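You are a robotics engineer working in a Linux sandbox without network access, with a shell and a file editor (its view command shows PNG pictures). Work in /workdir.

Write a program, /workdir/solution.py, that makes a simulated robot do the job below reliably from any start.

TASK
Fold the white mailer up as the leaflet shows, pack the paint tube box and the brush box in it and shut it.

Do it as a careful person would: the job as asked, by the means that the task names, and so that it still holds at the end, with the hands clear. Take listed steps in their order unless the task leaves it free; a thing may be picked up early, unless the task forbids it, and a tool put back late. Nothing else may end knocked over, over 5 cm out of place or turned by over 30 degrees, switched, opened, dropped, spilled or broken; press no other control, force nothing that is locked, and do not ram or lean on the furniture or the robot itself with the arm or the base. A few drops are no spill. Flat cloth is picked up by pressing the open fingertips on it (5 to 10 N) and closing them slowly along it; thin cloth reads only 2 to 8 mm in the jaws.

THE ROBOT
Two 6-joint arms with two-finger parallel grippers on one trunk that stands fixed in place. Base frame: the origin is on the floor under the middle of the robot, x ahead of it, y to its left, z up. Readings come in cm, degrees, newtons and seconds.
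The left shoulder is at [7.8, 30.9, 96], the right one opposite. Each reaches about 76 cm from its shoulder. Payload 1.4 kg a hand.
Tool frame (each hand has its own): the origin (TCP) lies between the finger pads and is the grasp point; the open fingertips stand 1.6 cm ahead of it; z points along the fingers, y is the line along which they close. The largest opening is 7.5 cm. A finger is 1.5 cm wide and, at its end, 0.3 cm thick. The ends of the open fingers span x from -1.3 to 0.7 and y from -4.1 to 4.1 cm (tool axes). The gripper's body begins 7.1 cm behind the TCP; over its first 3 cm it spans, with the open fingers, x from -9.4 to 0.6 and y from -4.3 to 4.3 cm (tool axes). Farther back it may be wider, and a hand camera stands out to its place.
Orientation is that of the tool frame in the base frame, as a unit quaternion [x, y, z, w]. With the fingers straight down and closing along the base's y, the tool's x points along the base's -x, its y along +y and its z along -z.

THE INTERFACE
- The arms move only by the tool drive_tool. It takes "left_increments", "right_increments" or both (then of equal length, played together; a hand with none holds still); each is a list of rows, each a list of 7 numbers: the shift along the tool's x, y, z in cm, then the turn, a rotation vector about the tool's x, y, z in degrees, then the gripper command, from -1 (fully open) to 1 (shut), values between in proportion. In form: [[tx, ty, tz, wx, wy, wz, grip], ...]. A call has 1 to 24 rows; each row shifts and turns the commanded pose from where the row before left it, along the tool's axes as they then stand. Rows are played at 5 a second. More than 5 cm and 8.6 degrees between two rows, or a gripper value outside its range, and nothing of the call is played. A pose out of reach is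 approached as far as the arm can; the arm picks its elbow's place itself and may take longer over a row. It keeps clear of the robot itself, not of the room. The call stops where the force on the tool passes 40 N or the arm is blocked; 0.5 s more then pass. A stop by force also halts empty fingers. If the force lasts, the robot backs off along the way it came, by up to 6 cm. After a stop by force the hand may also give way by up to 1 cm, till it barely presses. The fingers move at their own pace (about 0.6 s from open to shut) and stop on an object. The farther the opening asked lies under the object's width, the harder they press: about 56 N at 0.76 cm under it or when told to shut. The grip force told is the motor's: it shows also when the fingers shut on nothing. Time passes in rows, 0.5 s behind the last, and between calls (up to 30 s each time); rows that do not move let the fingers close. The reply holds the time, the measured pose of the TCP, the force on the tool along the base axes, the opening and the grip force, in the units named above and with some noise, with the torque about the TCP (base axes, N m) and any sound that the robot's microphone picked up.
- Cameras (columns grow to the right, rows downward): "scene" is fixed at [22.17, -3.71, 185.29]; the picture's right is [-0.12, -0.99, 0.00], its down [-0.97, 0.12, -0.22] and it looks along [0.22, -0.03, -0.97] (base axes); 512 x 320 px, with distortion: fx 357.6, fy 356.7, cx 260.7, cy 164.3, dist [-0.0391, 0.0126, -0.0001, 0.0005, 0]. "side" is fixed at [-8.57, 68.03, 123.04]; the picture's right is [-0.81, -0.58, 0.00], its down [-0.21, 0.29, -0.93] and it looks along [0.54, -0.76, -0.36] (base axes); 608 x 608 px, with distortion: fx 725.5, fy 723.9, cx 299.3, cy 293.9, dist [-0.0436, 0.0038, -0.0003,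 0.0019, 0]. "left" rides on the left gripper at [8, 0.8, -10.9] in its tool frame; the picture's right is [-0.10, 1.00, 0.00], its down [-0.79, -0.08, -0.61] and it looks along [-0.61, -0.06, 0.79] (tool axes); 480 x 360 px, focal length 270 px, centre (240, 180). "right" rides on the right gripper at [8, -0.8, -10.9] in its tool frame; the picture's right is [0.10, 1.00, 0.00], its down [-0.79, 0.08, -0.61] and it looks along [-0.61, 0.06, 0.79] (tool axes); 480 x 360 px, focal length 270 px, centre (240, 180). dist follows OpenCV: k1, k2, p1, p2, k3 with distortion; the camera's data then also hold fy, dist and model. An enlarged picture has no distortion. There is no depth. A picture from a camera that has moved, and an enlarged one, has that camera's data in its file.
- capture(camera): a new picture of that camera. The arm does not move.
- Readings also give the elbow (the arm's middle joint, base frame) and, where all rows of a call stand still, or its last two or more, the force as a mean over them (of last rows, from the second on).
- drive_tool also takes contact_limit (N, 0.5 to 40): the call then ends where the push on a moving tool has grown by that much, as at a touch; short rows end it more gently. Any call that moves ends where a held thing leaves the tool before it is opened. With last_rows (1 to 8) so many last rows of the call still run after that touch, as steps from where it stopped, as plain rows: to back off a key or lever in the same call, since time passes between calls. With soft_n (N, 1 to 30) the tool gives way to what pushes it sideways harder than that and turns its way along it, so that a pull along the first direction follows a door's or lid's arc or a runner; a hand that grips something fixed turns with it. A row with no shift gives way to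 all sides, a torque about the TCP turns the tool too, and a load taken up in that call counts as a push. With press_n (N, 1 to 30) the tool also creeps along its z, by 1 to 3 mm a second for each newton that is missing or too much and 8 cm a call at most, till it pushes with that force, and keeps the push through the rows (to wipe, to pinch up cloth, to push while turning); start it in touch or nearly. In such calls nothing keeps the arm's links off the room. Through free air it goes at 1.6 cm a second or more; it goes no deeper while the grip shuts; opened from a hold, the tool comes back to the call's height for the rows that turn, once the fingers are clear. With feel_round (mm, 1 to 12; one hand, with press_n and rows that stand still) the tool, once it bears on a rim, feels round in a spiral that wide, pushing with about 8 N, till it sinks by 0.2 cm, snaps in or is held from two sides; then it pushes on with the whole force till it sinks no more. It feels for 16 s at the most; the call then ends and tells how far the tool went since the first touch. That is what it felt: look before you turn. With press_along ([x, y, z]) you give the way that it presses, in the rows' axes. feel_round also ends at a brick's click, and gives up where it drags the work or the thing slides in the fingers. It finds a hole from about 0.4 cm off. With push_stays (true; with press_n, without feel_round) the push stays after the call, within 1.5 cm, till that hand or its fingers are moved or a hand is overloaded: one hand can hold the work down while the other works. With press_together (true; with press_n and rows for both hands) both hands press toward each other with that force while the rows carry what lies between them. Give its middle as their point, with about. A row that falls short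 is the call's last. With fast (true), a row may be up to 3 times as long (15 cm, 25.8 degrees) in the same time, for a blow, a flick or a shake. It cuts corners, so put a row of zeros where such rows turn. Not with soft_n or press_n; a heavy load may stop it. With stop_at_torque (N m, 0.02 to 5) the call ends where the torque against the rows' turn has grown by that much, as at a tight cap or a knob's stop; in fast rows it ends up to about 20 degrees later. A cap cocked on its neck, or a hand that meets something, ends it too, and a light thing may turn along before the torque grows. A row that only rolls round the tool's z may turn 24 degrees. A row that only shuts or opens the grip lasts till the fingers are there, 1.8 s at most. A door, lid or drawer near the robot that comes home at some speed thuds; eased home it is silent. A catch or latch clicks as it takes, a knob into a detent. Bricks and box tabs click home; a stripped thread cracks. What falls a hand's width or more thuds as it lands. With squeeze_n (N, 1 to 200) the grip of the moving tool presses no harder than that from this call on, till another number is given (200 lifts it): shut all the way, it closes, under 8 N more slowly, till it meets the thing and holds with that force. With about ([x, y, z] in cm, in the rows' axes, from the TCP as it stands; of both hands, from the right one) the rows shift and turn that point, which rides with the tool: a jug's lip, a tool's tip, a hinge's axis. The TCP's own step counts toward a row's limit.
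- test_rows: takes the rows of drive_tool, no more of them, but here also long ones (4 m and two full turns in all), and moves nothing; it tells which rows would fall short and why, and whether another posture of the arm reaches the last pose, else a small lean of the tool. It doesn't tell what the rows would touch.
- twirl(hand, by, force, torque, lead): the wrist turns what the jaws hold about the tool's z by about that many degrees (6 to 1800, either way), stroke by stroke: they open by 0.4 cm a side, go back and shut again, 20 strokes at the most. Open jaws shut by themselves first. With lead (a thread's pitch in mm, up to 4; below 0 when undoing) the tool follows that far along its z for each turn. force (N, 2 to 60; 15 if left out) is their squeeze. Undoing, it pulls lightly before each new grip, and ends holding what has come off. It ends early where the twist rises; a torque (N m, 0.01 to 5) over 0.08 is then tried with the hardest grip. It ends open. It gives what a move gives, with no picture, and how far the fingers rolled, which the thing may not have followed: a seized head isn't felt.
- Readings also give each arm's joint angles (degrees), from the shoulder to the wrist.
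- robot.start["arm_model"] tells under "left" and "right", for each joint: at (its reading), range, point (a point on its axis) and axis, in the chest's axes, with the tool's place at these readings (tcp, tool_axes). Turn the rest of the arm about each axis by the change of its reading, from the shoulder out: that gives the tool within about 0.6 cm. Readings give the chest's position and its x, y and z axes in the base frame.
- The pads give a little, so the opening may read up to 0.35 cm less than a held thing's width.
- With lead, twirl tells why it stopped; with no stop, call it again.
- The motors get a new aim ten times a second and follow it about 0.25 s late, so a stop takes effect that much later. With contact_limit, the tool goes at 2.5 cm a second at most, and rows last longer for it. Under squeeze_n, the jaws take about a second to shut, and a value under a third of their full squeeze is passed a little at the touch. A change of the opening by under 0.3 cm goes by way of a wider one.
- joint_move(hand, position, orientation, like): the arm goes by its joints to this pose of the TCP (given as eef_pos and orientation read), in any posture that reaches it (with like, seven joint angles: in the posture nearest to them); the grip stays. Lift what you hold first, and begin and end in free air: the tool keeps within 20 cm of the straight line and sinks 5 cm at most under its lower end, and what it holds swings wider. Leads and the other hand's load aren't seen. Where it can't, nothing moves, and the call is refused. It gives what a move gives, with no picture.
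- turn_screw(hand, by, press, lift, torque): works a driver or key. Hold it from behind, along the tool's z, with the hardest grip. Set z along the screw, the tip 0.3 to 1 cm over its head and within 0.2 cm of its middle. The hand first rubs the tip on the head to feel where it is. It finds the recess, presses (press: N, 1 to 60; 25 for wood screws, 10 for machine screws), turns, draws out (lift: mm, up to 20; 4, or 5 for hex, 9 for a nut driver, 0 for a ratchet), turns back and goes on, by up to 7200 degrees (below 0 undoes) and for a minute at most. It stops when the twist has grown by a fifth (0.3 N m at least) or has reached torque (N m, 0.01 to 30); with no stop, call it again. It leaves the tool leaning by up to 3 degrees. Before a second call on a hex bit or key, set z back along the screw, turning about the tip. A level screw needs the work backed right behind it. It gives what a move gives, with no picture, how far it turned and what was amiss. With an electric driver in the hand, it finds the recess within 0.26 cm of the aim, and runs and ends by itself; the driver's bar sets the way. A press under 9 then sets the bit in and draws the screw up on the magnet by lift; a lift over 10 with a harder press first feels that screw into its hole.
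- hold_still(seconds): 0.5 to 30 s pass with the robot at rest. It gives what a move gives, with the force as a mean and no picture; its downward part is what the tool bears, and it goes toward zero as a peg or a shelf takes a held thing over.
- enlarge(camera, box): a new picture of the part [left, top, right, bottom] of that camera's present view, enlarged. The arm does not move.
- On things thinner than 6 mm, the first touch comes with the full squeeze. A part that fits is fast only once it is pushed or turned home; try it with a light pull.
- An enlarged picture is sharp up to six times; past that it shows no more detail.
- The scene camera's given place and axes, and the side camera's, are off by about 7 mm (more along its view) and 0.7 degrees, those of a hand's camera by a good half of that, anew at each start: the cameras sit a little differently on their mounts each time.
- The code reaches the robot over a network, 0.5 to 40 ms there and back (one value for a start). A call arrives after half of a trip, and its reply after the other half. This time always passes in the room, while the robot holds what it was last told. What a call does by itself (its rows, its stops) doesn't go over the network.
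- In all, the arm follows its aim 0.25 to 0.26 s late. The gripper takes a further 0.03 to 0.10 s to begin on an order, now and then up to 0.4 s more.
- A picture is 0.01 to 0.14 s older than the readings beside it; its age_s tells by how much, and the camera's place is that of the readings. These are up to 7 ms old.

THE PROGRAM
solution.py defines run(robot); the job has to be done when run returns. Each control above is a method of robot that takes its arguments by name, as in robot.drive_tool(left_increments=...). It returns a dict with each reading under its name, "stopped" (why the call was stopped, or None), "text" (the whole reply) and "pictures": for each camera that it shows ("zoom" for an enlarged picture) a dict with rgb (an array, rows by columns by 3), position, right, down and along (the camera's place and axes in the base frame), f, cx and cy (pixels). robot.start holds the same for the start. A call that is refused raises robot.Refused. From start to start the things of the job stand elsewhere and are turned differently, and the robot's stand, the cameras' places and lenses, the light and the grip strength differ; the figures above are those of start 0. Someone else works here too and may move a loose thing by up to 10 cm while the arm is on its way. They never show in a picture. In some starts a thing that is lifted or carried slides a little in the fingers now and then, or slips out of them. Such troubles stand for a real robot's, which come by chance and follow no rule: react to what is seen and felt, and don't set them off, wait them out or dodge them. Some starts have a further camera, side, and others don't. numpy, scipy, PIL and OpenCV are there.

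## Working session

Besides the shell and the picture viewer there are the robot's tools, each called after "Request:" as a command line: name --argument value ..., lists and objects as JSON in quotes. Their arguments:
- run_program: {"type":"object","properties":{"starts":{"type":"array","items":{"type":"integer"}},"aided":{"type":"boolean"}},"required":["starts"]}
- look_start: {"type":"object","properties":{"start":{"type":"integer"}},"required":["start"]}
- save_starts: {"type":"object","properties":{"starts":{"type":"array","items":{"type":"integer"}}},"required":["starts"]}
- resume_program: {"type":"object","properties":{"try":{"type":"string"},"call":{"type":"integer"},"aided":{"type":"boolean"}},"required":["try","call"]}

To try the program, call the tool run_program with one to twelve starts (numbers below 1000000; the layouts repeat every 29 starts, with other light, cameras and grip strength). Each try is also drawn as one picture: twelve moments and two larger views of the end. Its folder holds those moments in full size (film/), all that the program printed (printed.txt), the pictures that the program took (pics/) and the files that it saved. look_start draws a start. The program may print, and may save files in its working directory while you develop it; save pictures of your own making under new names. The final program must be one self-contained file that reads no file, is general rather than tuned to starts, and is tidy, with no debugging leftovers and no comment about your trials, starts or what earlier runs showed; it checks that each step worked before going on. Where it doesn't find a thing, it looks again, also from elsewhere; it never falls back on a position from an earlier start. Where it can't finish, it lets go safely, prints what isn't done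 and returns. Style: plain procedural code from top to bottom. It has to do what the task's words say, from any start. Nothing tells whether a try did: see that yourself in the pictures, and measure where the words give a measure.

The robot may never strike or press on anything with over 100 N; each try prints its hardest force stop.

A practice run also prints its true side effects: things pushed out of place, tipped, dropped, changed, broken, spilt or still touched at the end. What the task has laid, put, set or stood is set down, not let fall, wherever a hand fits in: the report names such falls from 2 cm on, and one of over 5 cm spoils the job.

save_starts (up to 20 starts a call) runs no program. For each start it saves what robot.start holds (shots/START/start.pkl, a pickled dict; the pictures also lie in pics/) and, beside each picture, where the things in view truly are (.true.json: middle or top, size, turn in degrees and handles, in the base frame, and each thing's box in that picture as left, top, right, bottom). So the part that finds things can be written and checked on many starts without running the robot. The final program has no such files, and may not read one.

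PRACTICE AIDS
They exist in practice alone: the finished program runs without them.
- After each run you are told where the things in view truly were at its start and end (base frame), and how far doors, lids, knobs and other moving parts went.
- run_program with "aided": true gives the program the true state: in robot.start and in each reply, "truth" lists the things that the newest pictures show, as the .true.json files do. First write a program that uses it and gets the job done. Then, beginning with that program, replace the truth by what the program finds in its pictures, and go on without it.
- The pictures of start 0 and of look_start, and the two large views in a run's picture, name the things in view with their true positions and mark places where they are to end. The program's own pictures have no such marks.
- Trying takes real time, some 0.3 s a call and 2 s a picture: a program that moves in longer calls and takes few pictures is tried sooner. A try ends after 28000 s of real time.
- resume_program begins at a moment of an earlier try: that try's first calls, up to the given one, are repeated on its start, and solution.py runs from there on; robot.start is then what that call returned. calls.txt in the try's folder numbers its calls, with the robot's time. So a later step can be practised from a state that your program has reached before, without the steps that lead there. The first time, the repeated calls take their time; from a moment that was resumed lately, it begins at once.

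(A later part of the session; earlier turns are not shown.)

```bash
cd /workdir; ls; wc -l fin/*; cat mk2.py; cat fin/a_base.py
```

```text
__pycache__
b.sh
c.sh
fin
l.sh
mk.py
mk2.py
p.sh
pics
runs
shots
solution.py
src
start0
tools
v
  145 fin/a_base.py
   86 fin/b_model.py
  343 fin/c_views.py
  187 fin/d_motion.py
  136 fin/e_look.py
   79 fin/f_items.py
  315 fin/g_walls.py
  242 fin/h_sides.py
  229 fin/i_lid.py
   77 fin/z_dev.py
 1839 total
# usage: mk2.py [final] [until=STEPNAME] [extra=FILE]
import sys,glob,py_compile
a=dict((x.split('=')+[1])[:2] for x in sys.argv[1:]); src=''.join(open(f).read() for f in sorted(glob.glob('/workdir/fin/[a-i]_*.py')))
if 'final' not in a: src+=open('/workdir/fin/z_dev.py').read()+f'UNTIL={a.get("until")!r}\n'+(open(a['extra']).read() if 'extra' in a else '')
open('/workdir/solution.py','w').write(src); py_compile.compile('/workdir/solution.py')
"""Fold the white mailer, pack the paint tube box and the brush box in it and shut it.

Lengths are in cm, angles in degrees, forces in N. The box frame lies on the table under the
middle of the mailer's floor: u points to the lid, v to the left, w up.
"""
import re
from itertools import product

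import cv2
import numpy as np
from scipy.optimize import least_squares
from scipy.spatial.transform import Rotation

LEFT, RIGHT = HANDS = ('left', 'right')
SIDE = {LEFT: 1, RIGHT: -1}
TABLE = 74.0
ZERO = np.zeros(3)
UP = np.array([0.0, 0.0, 1.0])
S = {}  # what the program knows so far: hands, cameras, box pose, fold angles, items


# ---------------------------------------------------------------- vectors and frames

def unit(v):
    v = np.asarray(v, float)
    return v / np.linalg.norm(v)


def sin(a):
    return np.sin(np.radians(a))


def cos(a):
    return np.cos(np.radians(a))


def atan(y, x):
    return np.degrees(np.arctan2(y, x))


def rot(v):
    """Rotation matrix of a rotation vector."""
    return cv2.Rodrigues(np.radians(np.asarray(v, float)))[0]


def rvec(R):
    return Rotation.from_matrix(R).as_rotvec(degrees=True)


def frame(z, x=None, y=None):
    """Axes with the given z, and x or y as near as possible to the given one."""
    z = unit(z)
    x = unit(np.cross(np.cross(z, x) if y is None else y, z))
    return np.stack([x, np.cross(z, x), z], 1)


def pointing(azimuth, tilt, x_azimuth):
    """Tool axes: fingers down, the tool's x toward x_azimuth, then tips tilted toward azimuth."""
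    down = frame(-UP, x=[cos(x_azimuth), sin(x_azimuth), 0])
    return rot(np.array([sin(azimuth), -cos(azimuth), 0]) * tilt) @ down


# ---------------------------------------------------------------- the arms

TIP = np.array([0.0, 0.0, 1.45])  # the fingers' end in the tool frame
JOINT_RANGE = np.array([[-148, 173], [-88, 118], [2, 175], [-88, 88], [2, 178], [-118, 118]], float)
UPPER_ARM, FOREARM, WRIST, ELBOW_KINK = 26.4, 25.22, 7.4, 13.77


def shoulder(hand):
    return np.array([6, 30 * SIDE[hand], 96.0])


def links(hand, q):
    """Shoulder, elbow and the two wrist points, and the pose of the TCP, at joint angles q."""
    s = SIDE[hand]
    out = np.array([cos(q[0]), -s * sin(q[0]), 0])
    across = np.cross(UP, out)
    slopes = np.array([90, q[1], q[1] + q[2] - ELBOW_KINK, q[1] + q[2] + q[3]])
    ways = np.outer(sin(slopes), out) + np.outer(cos(slopes), UP)
    points = shoulder(hand) + np.cumsum(ways * [[2], [UPPER_ARM], [FOREARM], [WRIST]], 0)
    z = cos(s * (q[4] - 90)) * ways[3] + sin(s * (q[4] - 90)) * across
    x = rot(-s * q[5] * z) @ np.cross(across, ways[3])
    return points, points[3] + 4.45 * x + 16.62 * z, np.stack([x, np.cross(z, x), z], 1)


def forward(hand, q):
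    return links(hand, q)[1:]


def inverse(hand, p, R):
    """Joint angles for a pose of the TCP, and how far they lie inside the arm's reach."""
    s, z = SIDE[hand], R[:, 2]
    wrist = p - 4.45 * R[:, 0] - 16.62 * z - shoulder(hand)
    out = unit([wrist[0], wrist[1], 0])
    across = np.cross(UP, out)
    slope = atan(z @ out, z[2]) % 360
    way = sin(slope) * out + cos(slope) * UP
    far, high = (wrist - WRIST * way) @ out - 2, (wrist - WRIST * way)[2]
    span = np.hypot(far, high)
    bend = (span ** 2 - UPPER_ARM ** 2 - FOREARM ** 2) / (2 * UPPER_ARM * FOREARM)
    bend = np.degrees(np.arccos(np.clip(bend, -1, 1)))
    lift = atan(far, high) - atan(FOREARM * sin(bend), UPPER_ARM + FOREARM * cos(bend))
    x = np.cross(across, way)
    q = np.array([-s * atan(out[1], out[0]), lift, bend + ELBOW_KINK, slope - lift - bend - ELBOW_KINK,
                  90 + s * np.degrees(np.arcsin(z @ across)), -s * atan(R[:, 0] @ np.cross(z, x), R[:, 0] @ x)])
    return q, min(joint_margin(q), (UPPER_ARM + FOREARM - span) * 10)


def joint_margin(q):
    return min((q - JOINT_RANGE[:, 0]).min(), (JOINT_RANGE[:, 1] - q).min())


def reading(hand):
    """The pose of the TCP as the motors tell it."""
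    last = S['last']
    return np.array(last[hand + '_eef_pos'], float), Rotation.from_quat(last[hand + '_orientation']).as_matrix()


def joints(hand):
    return inverse(hand, *reading(hand))[0]


def jaws(hand):
    return S['last'][hand + '_finger_gap']


def true_pose(hand, q, errors=None):
    """Where the fingers' end truly is, given the arm's errors (joints, base shift, tool turn)."""
    errors = S[hand]['errors'] if errors is None else errors
    p, R = forward(hand, q + errors[:6])
    R = R @ rot(errors[9:])
    return p + errors[6:9] + R @ TIP, R


def joints_for(hand, tip, R):
    errors = S[hand]['errors']
    q, margin = inverse(hand, tip - R @ TIP - errors[6:9], R @ rot(-errors[9:]))
    return q - errors[:6], min(margin, joint_margin(q - errors[:6]))


def now(hand):
    return true_pose(hand, joints(hand))
```

```bash
cd /workdir; cat fin/d_motion.py fin/g_walls.py
```

```text
# ---------------------------------------------------------------- moving
# A target is (place of the fingers' end, tool axes, jaw opening, force to exert) in the base frame;
# a part that is None or left out stays as it was.

OPEN, SHUT = 7.5, 0.0
STIFFNESS = np.array([80, 80, 80, 10, 10, 10.0])  # of the joints, in N m a radian
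LAG_UP = np.array([.29, .58, .52, .42, .38, .42])  # how far each joint trails a rising command
LAG_DOWN = np.array([.29, .95, .55, .42, .4, .38])
BULK = np.array([[9, 0, -12], [.6, 4.3, -8], [.6, -4.3, -8], [-9.4, 4.3, -8], [-9.4, -4.3, -8],
                 [-4.45, 0, -13], [-4.45, 0, -17]])  # camera, gripper body and wrist in the tool frame


def to_box(p):
    return (p - S['box'][0]) @ S['box'][1]


def pose_in_box(pose):
    return to_box(pose[0]), S['box'][1].T @ pose[1]


def tip_of(hand):
    return to_box(now(hand)[0])


def target(tip, R=None, gap=None, force=None):
    """A target given in the box frame."""
    origin, axes = S['box']
    return origin + axes @ tip, None if R is None else axes @ R, gap, None if force is None else axes @ force


def jaws_to(gap):
    return None, None, gap


def turned(goal, point, turn, shift=ZERO):
    """A target turned about a point and shifted, all in the box frame."""
    origin, axes = S['box']
    centre, Q = origin + axes @ point, rot(axes @ turn)
    return centre + Q @ (goal[0] - centre) + axes @ shift, Q @ goal[1], *goal[2:]


def shifted(goal, *shift):
    return turned(goal, ZERO, ZERO, shift)


def backed_off(goal, distance, gap=None):
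    return goal[0] - distance * goal[1][:, 2], goal[1], goal[2] if gap is None else gap, ZERO


def room(hand, goal):
    """About how many cm a target leaves to the end of the arm's reach and to the trunk."""
    tip, R = goal[:2]
    bulk = tip + (BULK - TIP) @ R.T
    off_trunk = np.hypot(np.maximum(bulk[:, 0] - 13, 0), np.maximum(np.abs(bulk[:, 2] - 90.5) - 1.5, 0))
    return min(joints_for(hand, tip, R)[1] / 3, (off_trunk - [2, 0, 0, 0, 0, 3.5, 3.5]).min())


def eased(hand, goal):
    """The target, leant just enough toward or from the shoulder to leave room."""
    axis = np.cross(unit((goal[0] - shoulder(hand)) * [1, 1, 0]), UP)
    goals = [(goal[0], rot(axis * lean) @ goal[1], *goal[2:]) for lean in sorted(range(-30, 46, 3), key=abs)]
    return max(goals, key=lambda each: min(room(hand, each), 2.5))


def resync(hand):
    """Take the measured pose for the commanded one, as the robot does after a stop."""
    S[hand].update(command=reading(hand), aim=now(hand), q=joints(hand), lead=np.zeros(6), force=ZERO)


def jacobian(hand, q):
    """Metres that the fingers' end moves for a radian of each joint, a row a joint."""
    tips = np.array([true_pose(hand, q + d, np.zeros(12))[0] for d in np.eye(7, 6, -1) * .01])
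    return (tips[1:] - tips[0]) / np.radians(.01) / 100


def waypoints(plan, step, turn, rows):
    """Cut the hands' lists of targets into equally many small steps."""
    ways = {hand: [(*S[hand]['aim'], S[hand]['gap'], S[hand]['force'])] for hand in plan}
    for k in range(max(map(len, plan.values()))):
        legs, count = {}, rows
        for hand, goals in plan.items():
            start = ways[hand][-1]
            goal = [a if b is None else b for a, b in zip(start, (*goals[min(k, len(goals) - 1)], None, None, None))]
            shift, swing, push = goal[0] - start[0], rvec(start[1].T @ goal[1]), goal[3] - start[3]
            needed = max(np.linalg.norm(shift) / step + np.linalg.norm(push) / 3, np.linalg.norm(swing) / turn)
            legs[hand], count = (start, shift, swing, goal[2], push), max(count, int(np.ceil(needed - 1e-6)))
        for hand, ((tip, R, _, force), shift, swing, gap, push) in legs.items():
            ways[hand] += [(tip + shift * f, R @ rot(swing * f), gap, force + push * f)
                           for f in np.arange(1, count + 1) / count]
    return {hand: way[1:] for hand, way in ways.items()}


def commands(hand, way):
    """What to command so that the soft, trailing joints follow a way and exert its forces."""
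    arm = dict(S[hand])
    poses = [(*arm['command'], arm['gap'])]
    arm.update(lead=np.clip(arm['lead'] + arm['q'] - joints(hand), -LAG_DOWN, LAG_UP), q=joints(hand))
    for tip, R, gap, force in way:
        q, margin = joints_for(hand, tip, R)
        if margin < -25:
            raise RuntimeError(f'the {hand} hand cannot reach its place')
        lead = np.clip(arm['lead'] + 6 * (q - arm['q']), -LAG_DOWN, LAG_UP)
        poses.append((*forward(hand, q + lead + np.degrees(jacobian(hand, q) @ force / STIFFNESS)), gap))
        arm.update(q=q, lead=lead, command=poses[-1][:2], aim=(tip, R), gap=gap, force=force)
    S[hand] = arm
    return poses


def next_rows(poses, start, first, slow):
    """One call's rows from the start poses through the poses from first on, and the pose each row leads to."""
    rows, index, start = {hand: [] for hand in poses}, [], dict(start)
    for i in range(first, min(map(len, poses.values()))):
        moves = {hand: ((each[i][0] - start[hand][0]) @ start[hand][1], rvec(start[hand][1].T @ each[i][1]))
                 for hand, each in poses.items()}
        count = 1 + int(max(max(np.linalg.norm(t) / 4.9, np.linalg.norm(w) / 8.5) for t, w in moves.values()))
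        count = min(24, 4 * count) if slow and not index else count
        if index and len(index) + count > 24:
            break
        for hand, (t, w) in moves.items():
            grip = np.clip(1 - 2 * poses[hand][i][2] / OPEN, -1, 1)
            rows[hand] += [np.r_[rot(-w * k / count) @ t / count, w / count, grip].tolist() for k in range(count)]
            start[hand] = poses[hand][i]
        index += [i] * count
    return rows, index


def go(plan, step=2.5, turn=6, rows=1, hold=0, **options):
    """Move hands together through their targets, in steps of at most so many cm and degrees and at least
    so many rows a target, then hold for some rows. One stop is followed up slowly. Returns what was heard."""
    plan = {hand: goals if isinstance(goals, list) else [goals] for hand, goals in plan.items()}
    ways = waypoints(plan, step, turn, rows)
    poses = {hand: commands(hand, way + way[-1:] * hold) for hand, way in ways.items()}
    start, count = {hand: each[0] for hand, each in poses.items()}, min(map(len, poses.values()))
    first, stopped, heard = 1, False, ''
    while first < count:
        batch, index = next_rows(poses, start, first, stopped)
        reply = S['last'] = S['robot'].drive_tool(**{hand + '_increments': batch[hand] for hand in batch}, **options)
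        first, heard = index[-1] + 1, heard + reply['text']
        start = {hand: each[index[-1]] for hand, each in poses.items()}
        if reply['stopped']:
            row = re.search(r'row (\d+)', reply['stopped'])
            if stopped or not row:
                for hand in HANDS:
                    resync(hand)
                break
            first, stopped = index[min(int(row[1]), len(index)) - 1], True
            start = {hand: reading(hand) for hand in HANDS}
            poses = {hand: poses.get(hand, [(*S[hand]['command'], S[hand]['gap'])] * count) for hand in HANDS}
        elif 'out of reach' in reply['text']:
            for hand in plan:
                settle(hand)
            break
    return heard


def settle(hand):
    """Bring the commanded pose back to the hand after it fell short."""
    pose = reading(hand)
    try:
        S['last'] = S['robot'].joint_move(hand=hand, position=pose[0].tolist(),
                                          orientation=list(S['last'][hand + '_orientation']))
    except S['robot'].Refused:
        pass
    resync(hand)
    S[hand]['command'] = pose


def insist(hand, free_axis):
    """Add force till a loaded hand is at its aim, except along one axis. Returns that force in the box frame."""
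    axis, added = S['box'][1] @ free_axis, ZERO
    for _ in range(2):
        error = S[hand]['aim'][0] - now(hand)[0]
        error -= axis * (axis @ error)
        if np.linalg.norm(error) < .4:
            break
        J = jacobian(hand, S[hand]['q'])
        wanted = added + np.linalg.solve(100 * J.T @ (J / STIFFNESS[:, None]) + .12 * np.eye(3), .75 * error)
        wanted *= min(1, 5 / np.linalg.norm(wanted))
        go({hand: (None, None, None, S[hand]['force'] + wanted - added)}, rows=2)
        added = wanted
    return added @ S['box'][1]


def wait(seconds):
    S['last'] = S['robot'].hold_still(seconds=seconds)


# ---------------------------------------------------------------- places and hand poses on the mailer
# s is 1 for the left side and -1 for the right. One hand holds the mailer, the other works on it.

FRONT, BACK = -1, 1
WALLS = {FRONT: 'front', BACK: 'back'}


def roles():
    """The holding hand's side, that hand, and the working hand."""
    return S['side'], *HANDS[::S['side']]


def shut(goal):
    return goal[0], goal[1], SHUT, goal[3]


def pushing(goal, force):
    return *goal[:3], S['box'][1] @ force


def wall_up(wall, angle):
    return np.array([wall * cos(angle), 0, sin(angle)])


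def wall_swing(wall, angle):
    return np.array([-wall * sin(angle), 0, cos(angle)])


def on_wall(wall, height, angle, v, outside=0):
    return [wall * 4.4, v, HALF] + height * wall_up(wall, angle) - outside * wall_swing(wall, angle)


def on_panel(panel, u, v, inside=0, **angles):
    R, t = place({**S['angles'], **angles})[panel]
    return R @ [u, v, inside] + t


def panel_axes(panel, **angles):
    return place({**S['angles'], **angles})[panel][0].T


def flank(s, lean, ahead):
    """Tool axes that close across the box, with the fingers leant inward from side s, and ahead."""
    return pointing(-90 * s, lean, 180) @ rot([0, -ahead, 0])


def flat_on(outward, up, lean, flip=1):
    """Tool axes with the fingers in a panel's plane, coming from above and leant from outward."""
    outward, up = np.array(outward, float), np.array(up, float)
    return frame(-sin(lean) * outward - cos(lean) * up, x=flip * (cos(lean) * outward - sin(lean) * up))


def held(rise=0, force=ZERO):
    """The holding hand's target where it took hold of the mailer."""
    return shifted(target(*S['grip'], SHUT, force), 0, 0, rise)


# ---------------------------------------------------------------- back wall and lid

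def pad(s, v, w, lean=8, ahead=-3, yaw=15, gap=3):
    """The hand on side s with its outer finger at a place by the flat blank's side edge."""
    R = rot(-s * yaw * UP) @ flank(s, lean, ahead)
    return target([2.6, v * s, w] - s * R[:, 1] * gap / 2 + .6 * R[:, 0], R, gap, ZERO)


def ease(s, *goals):
    return min(4, *(room(HANDS[::s][0], goal) for goal in goals))


def scoop(squeeze):
    """Squeeze the blank between both hands, lift one side edge and slide that hand's jaws on to it."""
    def pads(v, w, inward=0, down=0):
        return {hand: pushing(pad(t, v, w + .021 * max(0, ahead[hand]), ahead=ahead[hand]), [0, -inward * t, -down])
                for hand, t in SIDE.items()}

    for _ in range(3):
        S['side'] = max((1, -1), key=lambda s: .01 * s * (S['box'][0][1] - 2) + ease(
            s, pad(s, 19.5, 4), pad(s, 19, 0), pad(s, 18.5, 1.8, 8, 30), pad(s, 14.8, .6, 50, 30, 0)))
        s, holder, worker = roles()
        ahead = {holder: -3, worker: max(range(-15, 31, 3), key=lambda a: -.001 * abs(a + 3) + ease(
            -s, pad(-s, 19.5, 4, ahead=a), pad(-s, 19, 0, ahead=a)))}
        go(pads(19.5, 4), step=3.5, turn=8)
        before = S['box'][0]
        measure()
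        if np.linalg.norm(S['box'][0] - before) < 1.5:
            break
    go(pads(19.3, .6))
    go(pads(19.1, .02), step=.3, rows=2)
    go(pads(19.1, .02, 0, 1.5), rows=2)
    go(pads(18.25, .02, squeeze, 2.5), rows=4)
    go(pads(18.25, .02, squeeze, 1), rows=2)
    go({holder: [pushing(pad(s, 18.05, 1.8, *angles), [0, -squeeze * s, 0])
                 for angles in ((8, -3, 15), (8, 30, 15), (50, 30, 0))]}, step=.6, turn=8)
    go({holder: [pushing(pad(s, v, w, 50, 30, 0), [0, -s, 0]) for v, w in ((16, 1.2), (14.8, .6))]}, step=.6)
    closing = [pad(s, 14.8, .6, 50, 30, 0, gap) for gap in (2.4, 1.8, 1.2, .6, .3)]
    go({holder: closing[:-1] + [shut(closing[-1])]}, rows=2, hold=2)
    go({worker: [pads(19.5, 2)[worker], eased(worker, pads(16, 8)[worker])]})
    if jaws(holder) < .1:
        go({holder: [pad(s, 14.8, 1.5, 50, 30, 0), pad(s, 17, 6, 50, 30, 0)]})
        return False
    expect({holder + ' inner': 22, holder + ' top': 16})
    measure()
    S['grip'] = pose_in_box(now(holder))
    return True


def floor_pin(s, w, force=ZERO):
    return target([-1.8, -6 * s, w], force=force)


def raise_back_off_table():
    """Take the blank by a side and tilt it against the table, so that back wall and lid stay raised a little."""
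    for squeeze in (2.5, 3.3, 2, 4, 2.5, 3.3, 2):
        if not scoop(squeeze):
            continue
        s, holder, worker = roles()
        x = S['home'][0]
        set_box(max(29.8, min(x - 2, max(38, x - 7.5))), 2 * s, 0)
        go({holder: held(.2)})
        tilts = [turned(held(), [4.4, 0, 0], [0, a, 0], [0, 0, -.3 * a / 45]) for a in np.linspace(0, 45, 5)]
        go({holder: tilts}, hold=8)
        go({holder: tilts[::-1]})
        go({worker: target([-1.8, -7 * s, 8], pointing(90 * s, 40, -90 * s), 4, ZERO)})
        expect({'back': 11})
        measure('back')
        kept = jaws(holder) > .1
        if kept:
            go({worker: [floor_pin(s, 3), floor_pin(s, .8)]})
            go({worker: floor_pin(s, .25, [0, 0, -10])}, rows=4)
        loose = backed_off(held(.5), 0, 3)
        go({holder: loose}, rows=3)
        go({holder: [shifted(loose, 0, 5.5 * s, .3), shifted(loose, 0, 6 * s, 6)]})
        expect({holder + ' inner': 11, holder + ' top': 5})
        if kept:
            return
    raise RuntimeError('the flat mailer cannot be taken up')


def under_lid(s, angle, height, v, gap, lean, ahead=0, lift=0, drop=0):
    """The hand on side s with its lower finger under the lid, which lies in line with the back wall."""
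    R = frame(flank(s, lean, ahead)[:, 2], y=-s * wall_swing(BACK, angle))
    below = HALF + (6.73 - v) * .83 * cos(angle) + drop
    return target(on_wall(BACK, height, angle, v * s, below) - s * R[:, 1] * gap / 2, R, gap,
                  lift * wall_swing(BACK, angle))


def lid_at(wall, lid, force=ZERO, rise=0):
    """The holding hand on the lid, with back wall and lid at these angles to the table."""
    goal = turned(held(0, force), [4.4, 0, 5.02], [0, 90 - lid, 0])
    return shifted(goal, *(on_wall(BACK, 4.87, wall, 0) - [4.4, 0, 5.02 - rise]))


def hold_down(wall=88, lid=88, newtons=14, inward=0):
    return lid_at(wall, lid, [-newtons * cos(wall), -inward * S['side'], -newtons])


def take_lid():
    """With the floor pinned, lift the lid upright from below and take hold of it."""
    s, holder, worker = roles()

    def lifting(angle, gap, lift=0, drop=0):
        return under_lid(s, angle, 14.7, 5.3, gap, 50, 15 * max(0, 1 - (angle - 10) / 40), lift, drop)

    expect({'back': 14})
    for _ in range(4):
        go({holder: shifted(lifting(S['angles']['back'] - 4, 5), 0, 7 * s, 6)})
        measure('back')
        low = max(10, S['angles']['back'] - 4)
        go({holder: [shifted(lifting(low, 5, 0, .3), 0, 5 * s, 0), lifting(low, 5, 0, .3)]})
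        go({holder: [lifting(a, max(3, 5 - .07 * (a - low)), 1.5) for a in np.linspace(low, 88, 10)]})
        closing = [under_lid(s, 90, 11.2, 1.5, gap, 55, lift=1.5) for gap in (3, 2, 1, .3)]
        go({holder: [under_lid(s, 90, 13, 4, 3, 52, lift=1.5), closing[0]]}, step=.7)
        go({holder: closing[1:3] + [shut(closing[3])]}, rows=2, hold=2)
        S['grip'] = np.array([4.4, *tip_of(holder)[1:]]), pose_in_box(S[holder]['aim'])[1]
        if jaws(holder) > .1 and S['box'][0][0] < 36:
            go({holder: lid_at(62, 62)})
            go({worker: floor_pin(s, 1.6)}, rows=3)
            set_box(36.5, 2 * s, 0)
            go({holder: lid_at(62, 62, rise=.3), worker: floor_pin(s, 1.6)}, step=1.5)
            go({holder: lid_at(62, 62), worker: floor_pin(s, .25, [0, 0, -10])}, rows=5)
            go({holder: lid_at(90, 90, [-1.5, 0, 0])})
        if jaws(holder) > .1:
            S['holder'] = holder
            expect({'back': 88})
            measure()
            return
        go({holder: [under_lid(s, 60, 11.2, 1.5, 1, 55), under_lid(s, 40, 12, 14, 1, 55)]})
        expect({'back': 30})
        measure('back', guesses=[{'back': a} for a in (30, 14, 46)])
    raise RuntimeError('the lid cannot be raised')


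def retake_lid():
    """Let the upright lid go and take it anew where it belongs."""
    s, holder, _ = roles()
    for _ in range(3):
        loose = (*now(holder), 3.5, ZERO)
        go({holder: (None, None, None, ZERO)}, rows=2)
        if jaws(holder) > .1:
            go({holder: loose}, rows=3)
        else:
            go({holder: [backed_off(loose, 7, SHUT), backed_off(loose, 7, 6)]})
        S['holder'] = None
        measure('back', 'lid')
        wall = S['angles']['back']
        S['grip'] = np.array([4.4, 1.5 * s, 11.2]), pose_in_box(under_lid(s, 90, 11.2, 1.5, 0, 55))[1]
        goal = lid_at(wall, np.clip(wall + S['angles']['lid'], 70, 105))
        go({holder: (*goal[:2], None, ZERO)}, rows=3)
        go({holder: [backed_off(goal, 0, 1.5), goal]}, rows=2, hold=1)
        if jaws(holder) > .1:
            S['holder'] = holder
            return
    raise RuntimeError('the lid cannot be held')


def hold_slid():
    holder = roles()[1]
    return jaws(holder) < .1 or abs(now(holder)[0][2] - S[holder]['aim'][0][2]) > .8


def set_station(s, least):
    """Plan the mailer to stand on the holding hand's side, where the working hand has room."""
    set_box(max(np.clip(S['home'][0] + 8, least, 42), S['home'][0] - 5.5), 9 * s, 10 * s)


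def crease_back():
    """Fold the back wall far over, so that it stays upright, and take the mailer to its working place."""
    s, holder, worker = roles()
    go({holder: lid_at(90, 90, [-2, 0, -7])}, rows=3)
    go({worker: [floor_pin(s, 1), target([-3, -12 * s, 8]),
                 target([-2, -20 * s, 14], pointing(90 * s, 40, -90 * s), OPEN)]})
    for wall, lid in ((110, 105), (130, 120), (150, 128), (168, 130)):
        force = (3 + (wall - 110) * .06) * wall_swing(BACK, wall) - (6 - (wall - 110) * .08) * wall_up(BACK, wall)
        go({holder: lid_at(wall, lid, force)}, rows=5)
    go({holder: (None, None, None, S[holder]['force'] - 2.5 * UP)}, rows=3)
    wait(30)
    go({holder: [lid_at(130, 110), lid_at(95, 92)]}, rows=3)
    expect({'back': 85, 'lid': 0})
    for _ in range(3):
        go({holder: lid_at(90, 90, rise=1.5)})
        set_station(s, 38.5)
        station = S['box'][0]
        go({holder: [lid_at(90, 90, rise=1.5), lid_at(88, 88)],
            worker: target([-2, -18 * s, 11], pointing(90 * s, 42, -90 * s))})
        retake_lid()
        if np.linalg.norm(S['box'][0] - station) < 3 and S['angles']['back'] > 70:
            return
    raise RuntimeError('the back wall does not stay up')


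# ---------------------------------------------------------------- front wall

def at_front(s, angle, gap, inside=0, height=3):
    return target(on_wall(FRONT, height, angle, 3 * s, -inside), flat_on([0, s, 0], wall_up(FRONT, angle), 42),
                  gap, ZERO)


def take_front():
    """Lift the mailer so that the front wall hangs free, pinch it and bend it upright once."""
    s, holder, worker = roles()
    for _ in range(4):
        wall = np.clip(S['angles']['back'] - 5, 70, 84)
        wide = at_front(-s, 45, 6, 1.5)
        go({holder: [lid_at(88, 88), lid_at(wall, wall - 6, rise=3.3)],
            worker: [shifted(wide, 0, -14 * s, 8), shifted(wide, 0, -12 * s, .5)]})
        go({worker: wide}, step=1.3)
        go({holder: [lid_at(wall, wall - 6, rise=z) for z in (2, 1, 0)] + [hold_down(newtons=3)],
            worker: [at_front(-s, 45, 5, 1), at_front(-s, 45, 3.5, .4), at_front(-s, 45, 1.5),
                     shut(at_front(-s, 45, .3))]}, rows=3, hold=3)
        if jaws(worker) > .1 and not hold_slid():
            go({holder: hold_down(), worker: [shut(at_front(-s, a, .3)) for a in (55, 65, 75, 85, 95, 100)]})
            go({worker: [shut(at_front(-s, 75, .3)), at_front(-s, 65, 3), at_front(-s, 65, 3, 0, 8)]}, rows=3)
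            expect({'front': 41, 'back': 82})
            measure('front', 'back')
            return
        loose = at_front(-s, 45, 4)
        go({worker: [loose, shifted(loose, -1, -12 * s, 1), shifted(loose, 0, -14 * s, 8)]})
        retake_lid()
    raise RuntimeError('the front wall cannot be taken')


def behind_front(s, angle, push=0):
    """Shut fingers against the outside of the front wall."""
    if angle < 78:
        tip = on_wall(FRONT, 4.87, angle, 3 * s, .5) - 1.1 * wall_up(FRONT, 78)
    else:
        tip = on_wall(FRONT, 3.9, angle, 3 * s, .4)
    return target(tip, flat_on([0, s, 0], wall_up(FRONT, 78), 32), SHUT, push * wall_swing(FRONT, max(angle - 8, 85)))


def crease_front():
    """Push the front wall far over, so that it stays upright."""
    s, holder, worker = roles()
    for _ in range(3):
        low, aim, push = S['angles']['front'], 90, 4
        go({holder: hold_down(), worker: [shifted(behind_front(-s, low), -1.2, 0, z) for z in (4, 0)]})
        go({worker: [behind_front(-s, a, 3) for a in np.linspace(low, 90, 4)]}, rows=2)
        for _ in range(12):
            u, _, w = tip_of(worker)
            angle = atan(w - HALF, -4.4 - u) % 360 + 6
            push = np.clip(push + .1 * (aim - angle), 2, 12)
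            if angle > 143 or push > 9.5:
                break
            aim = min(angle + 15, 154)
            go({worker: behind_front(-s, aim, push)}, rows=2)
        wait(10)
        go({worker: [behind_front(-s, 130, 3), behind_front(-s, 100, 1), behind_front(-s, 70),
                     shifted(behind_front(-s, 70), 0, -3 * s, 5)]}, rows=3)
        expect({'front': 86, 'back': 88, 'left front ear': -10, 'right front ear': -10})
        measure('front', 'back', guesses=[{'front': a} for a in (86, 65, 45)])
        if S['angles']['front'] > 72:
            return
    raise RuntimeError('the front wall does not stay up')
```

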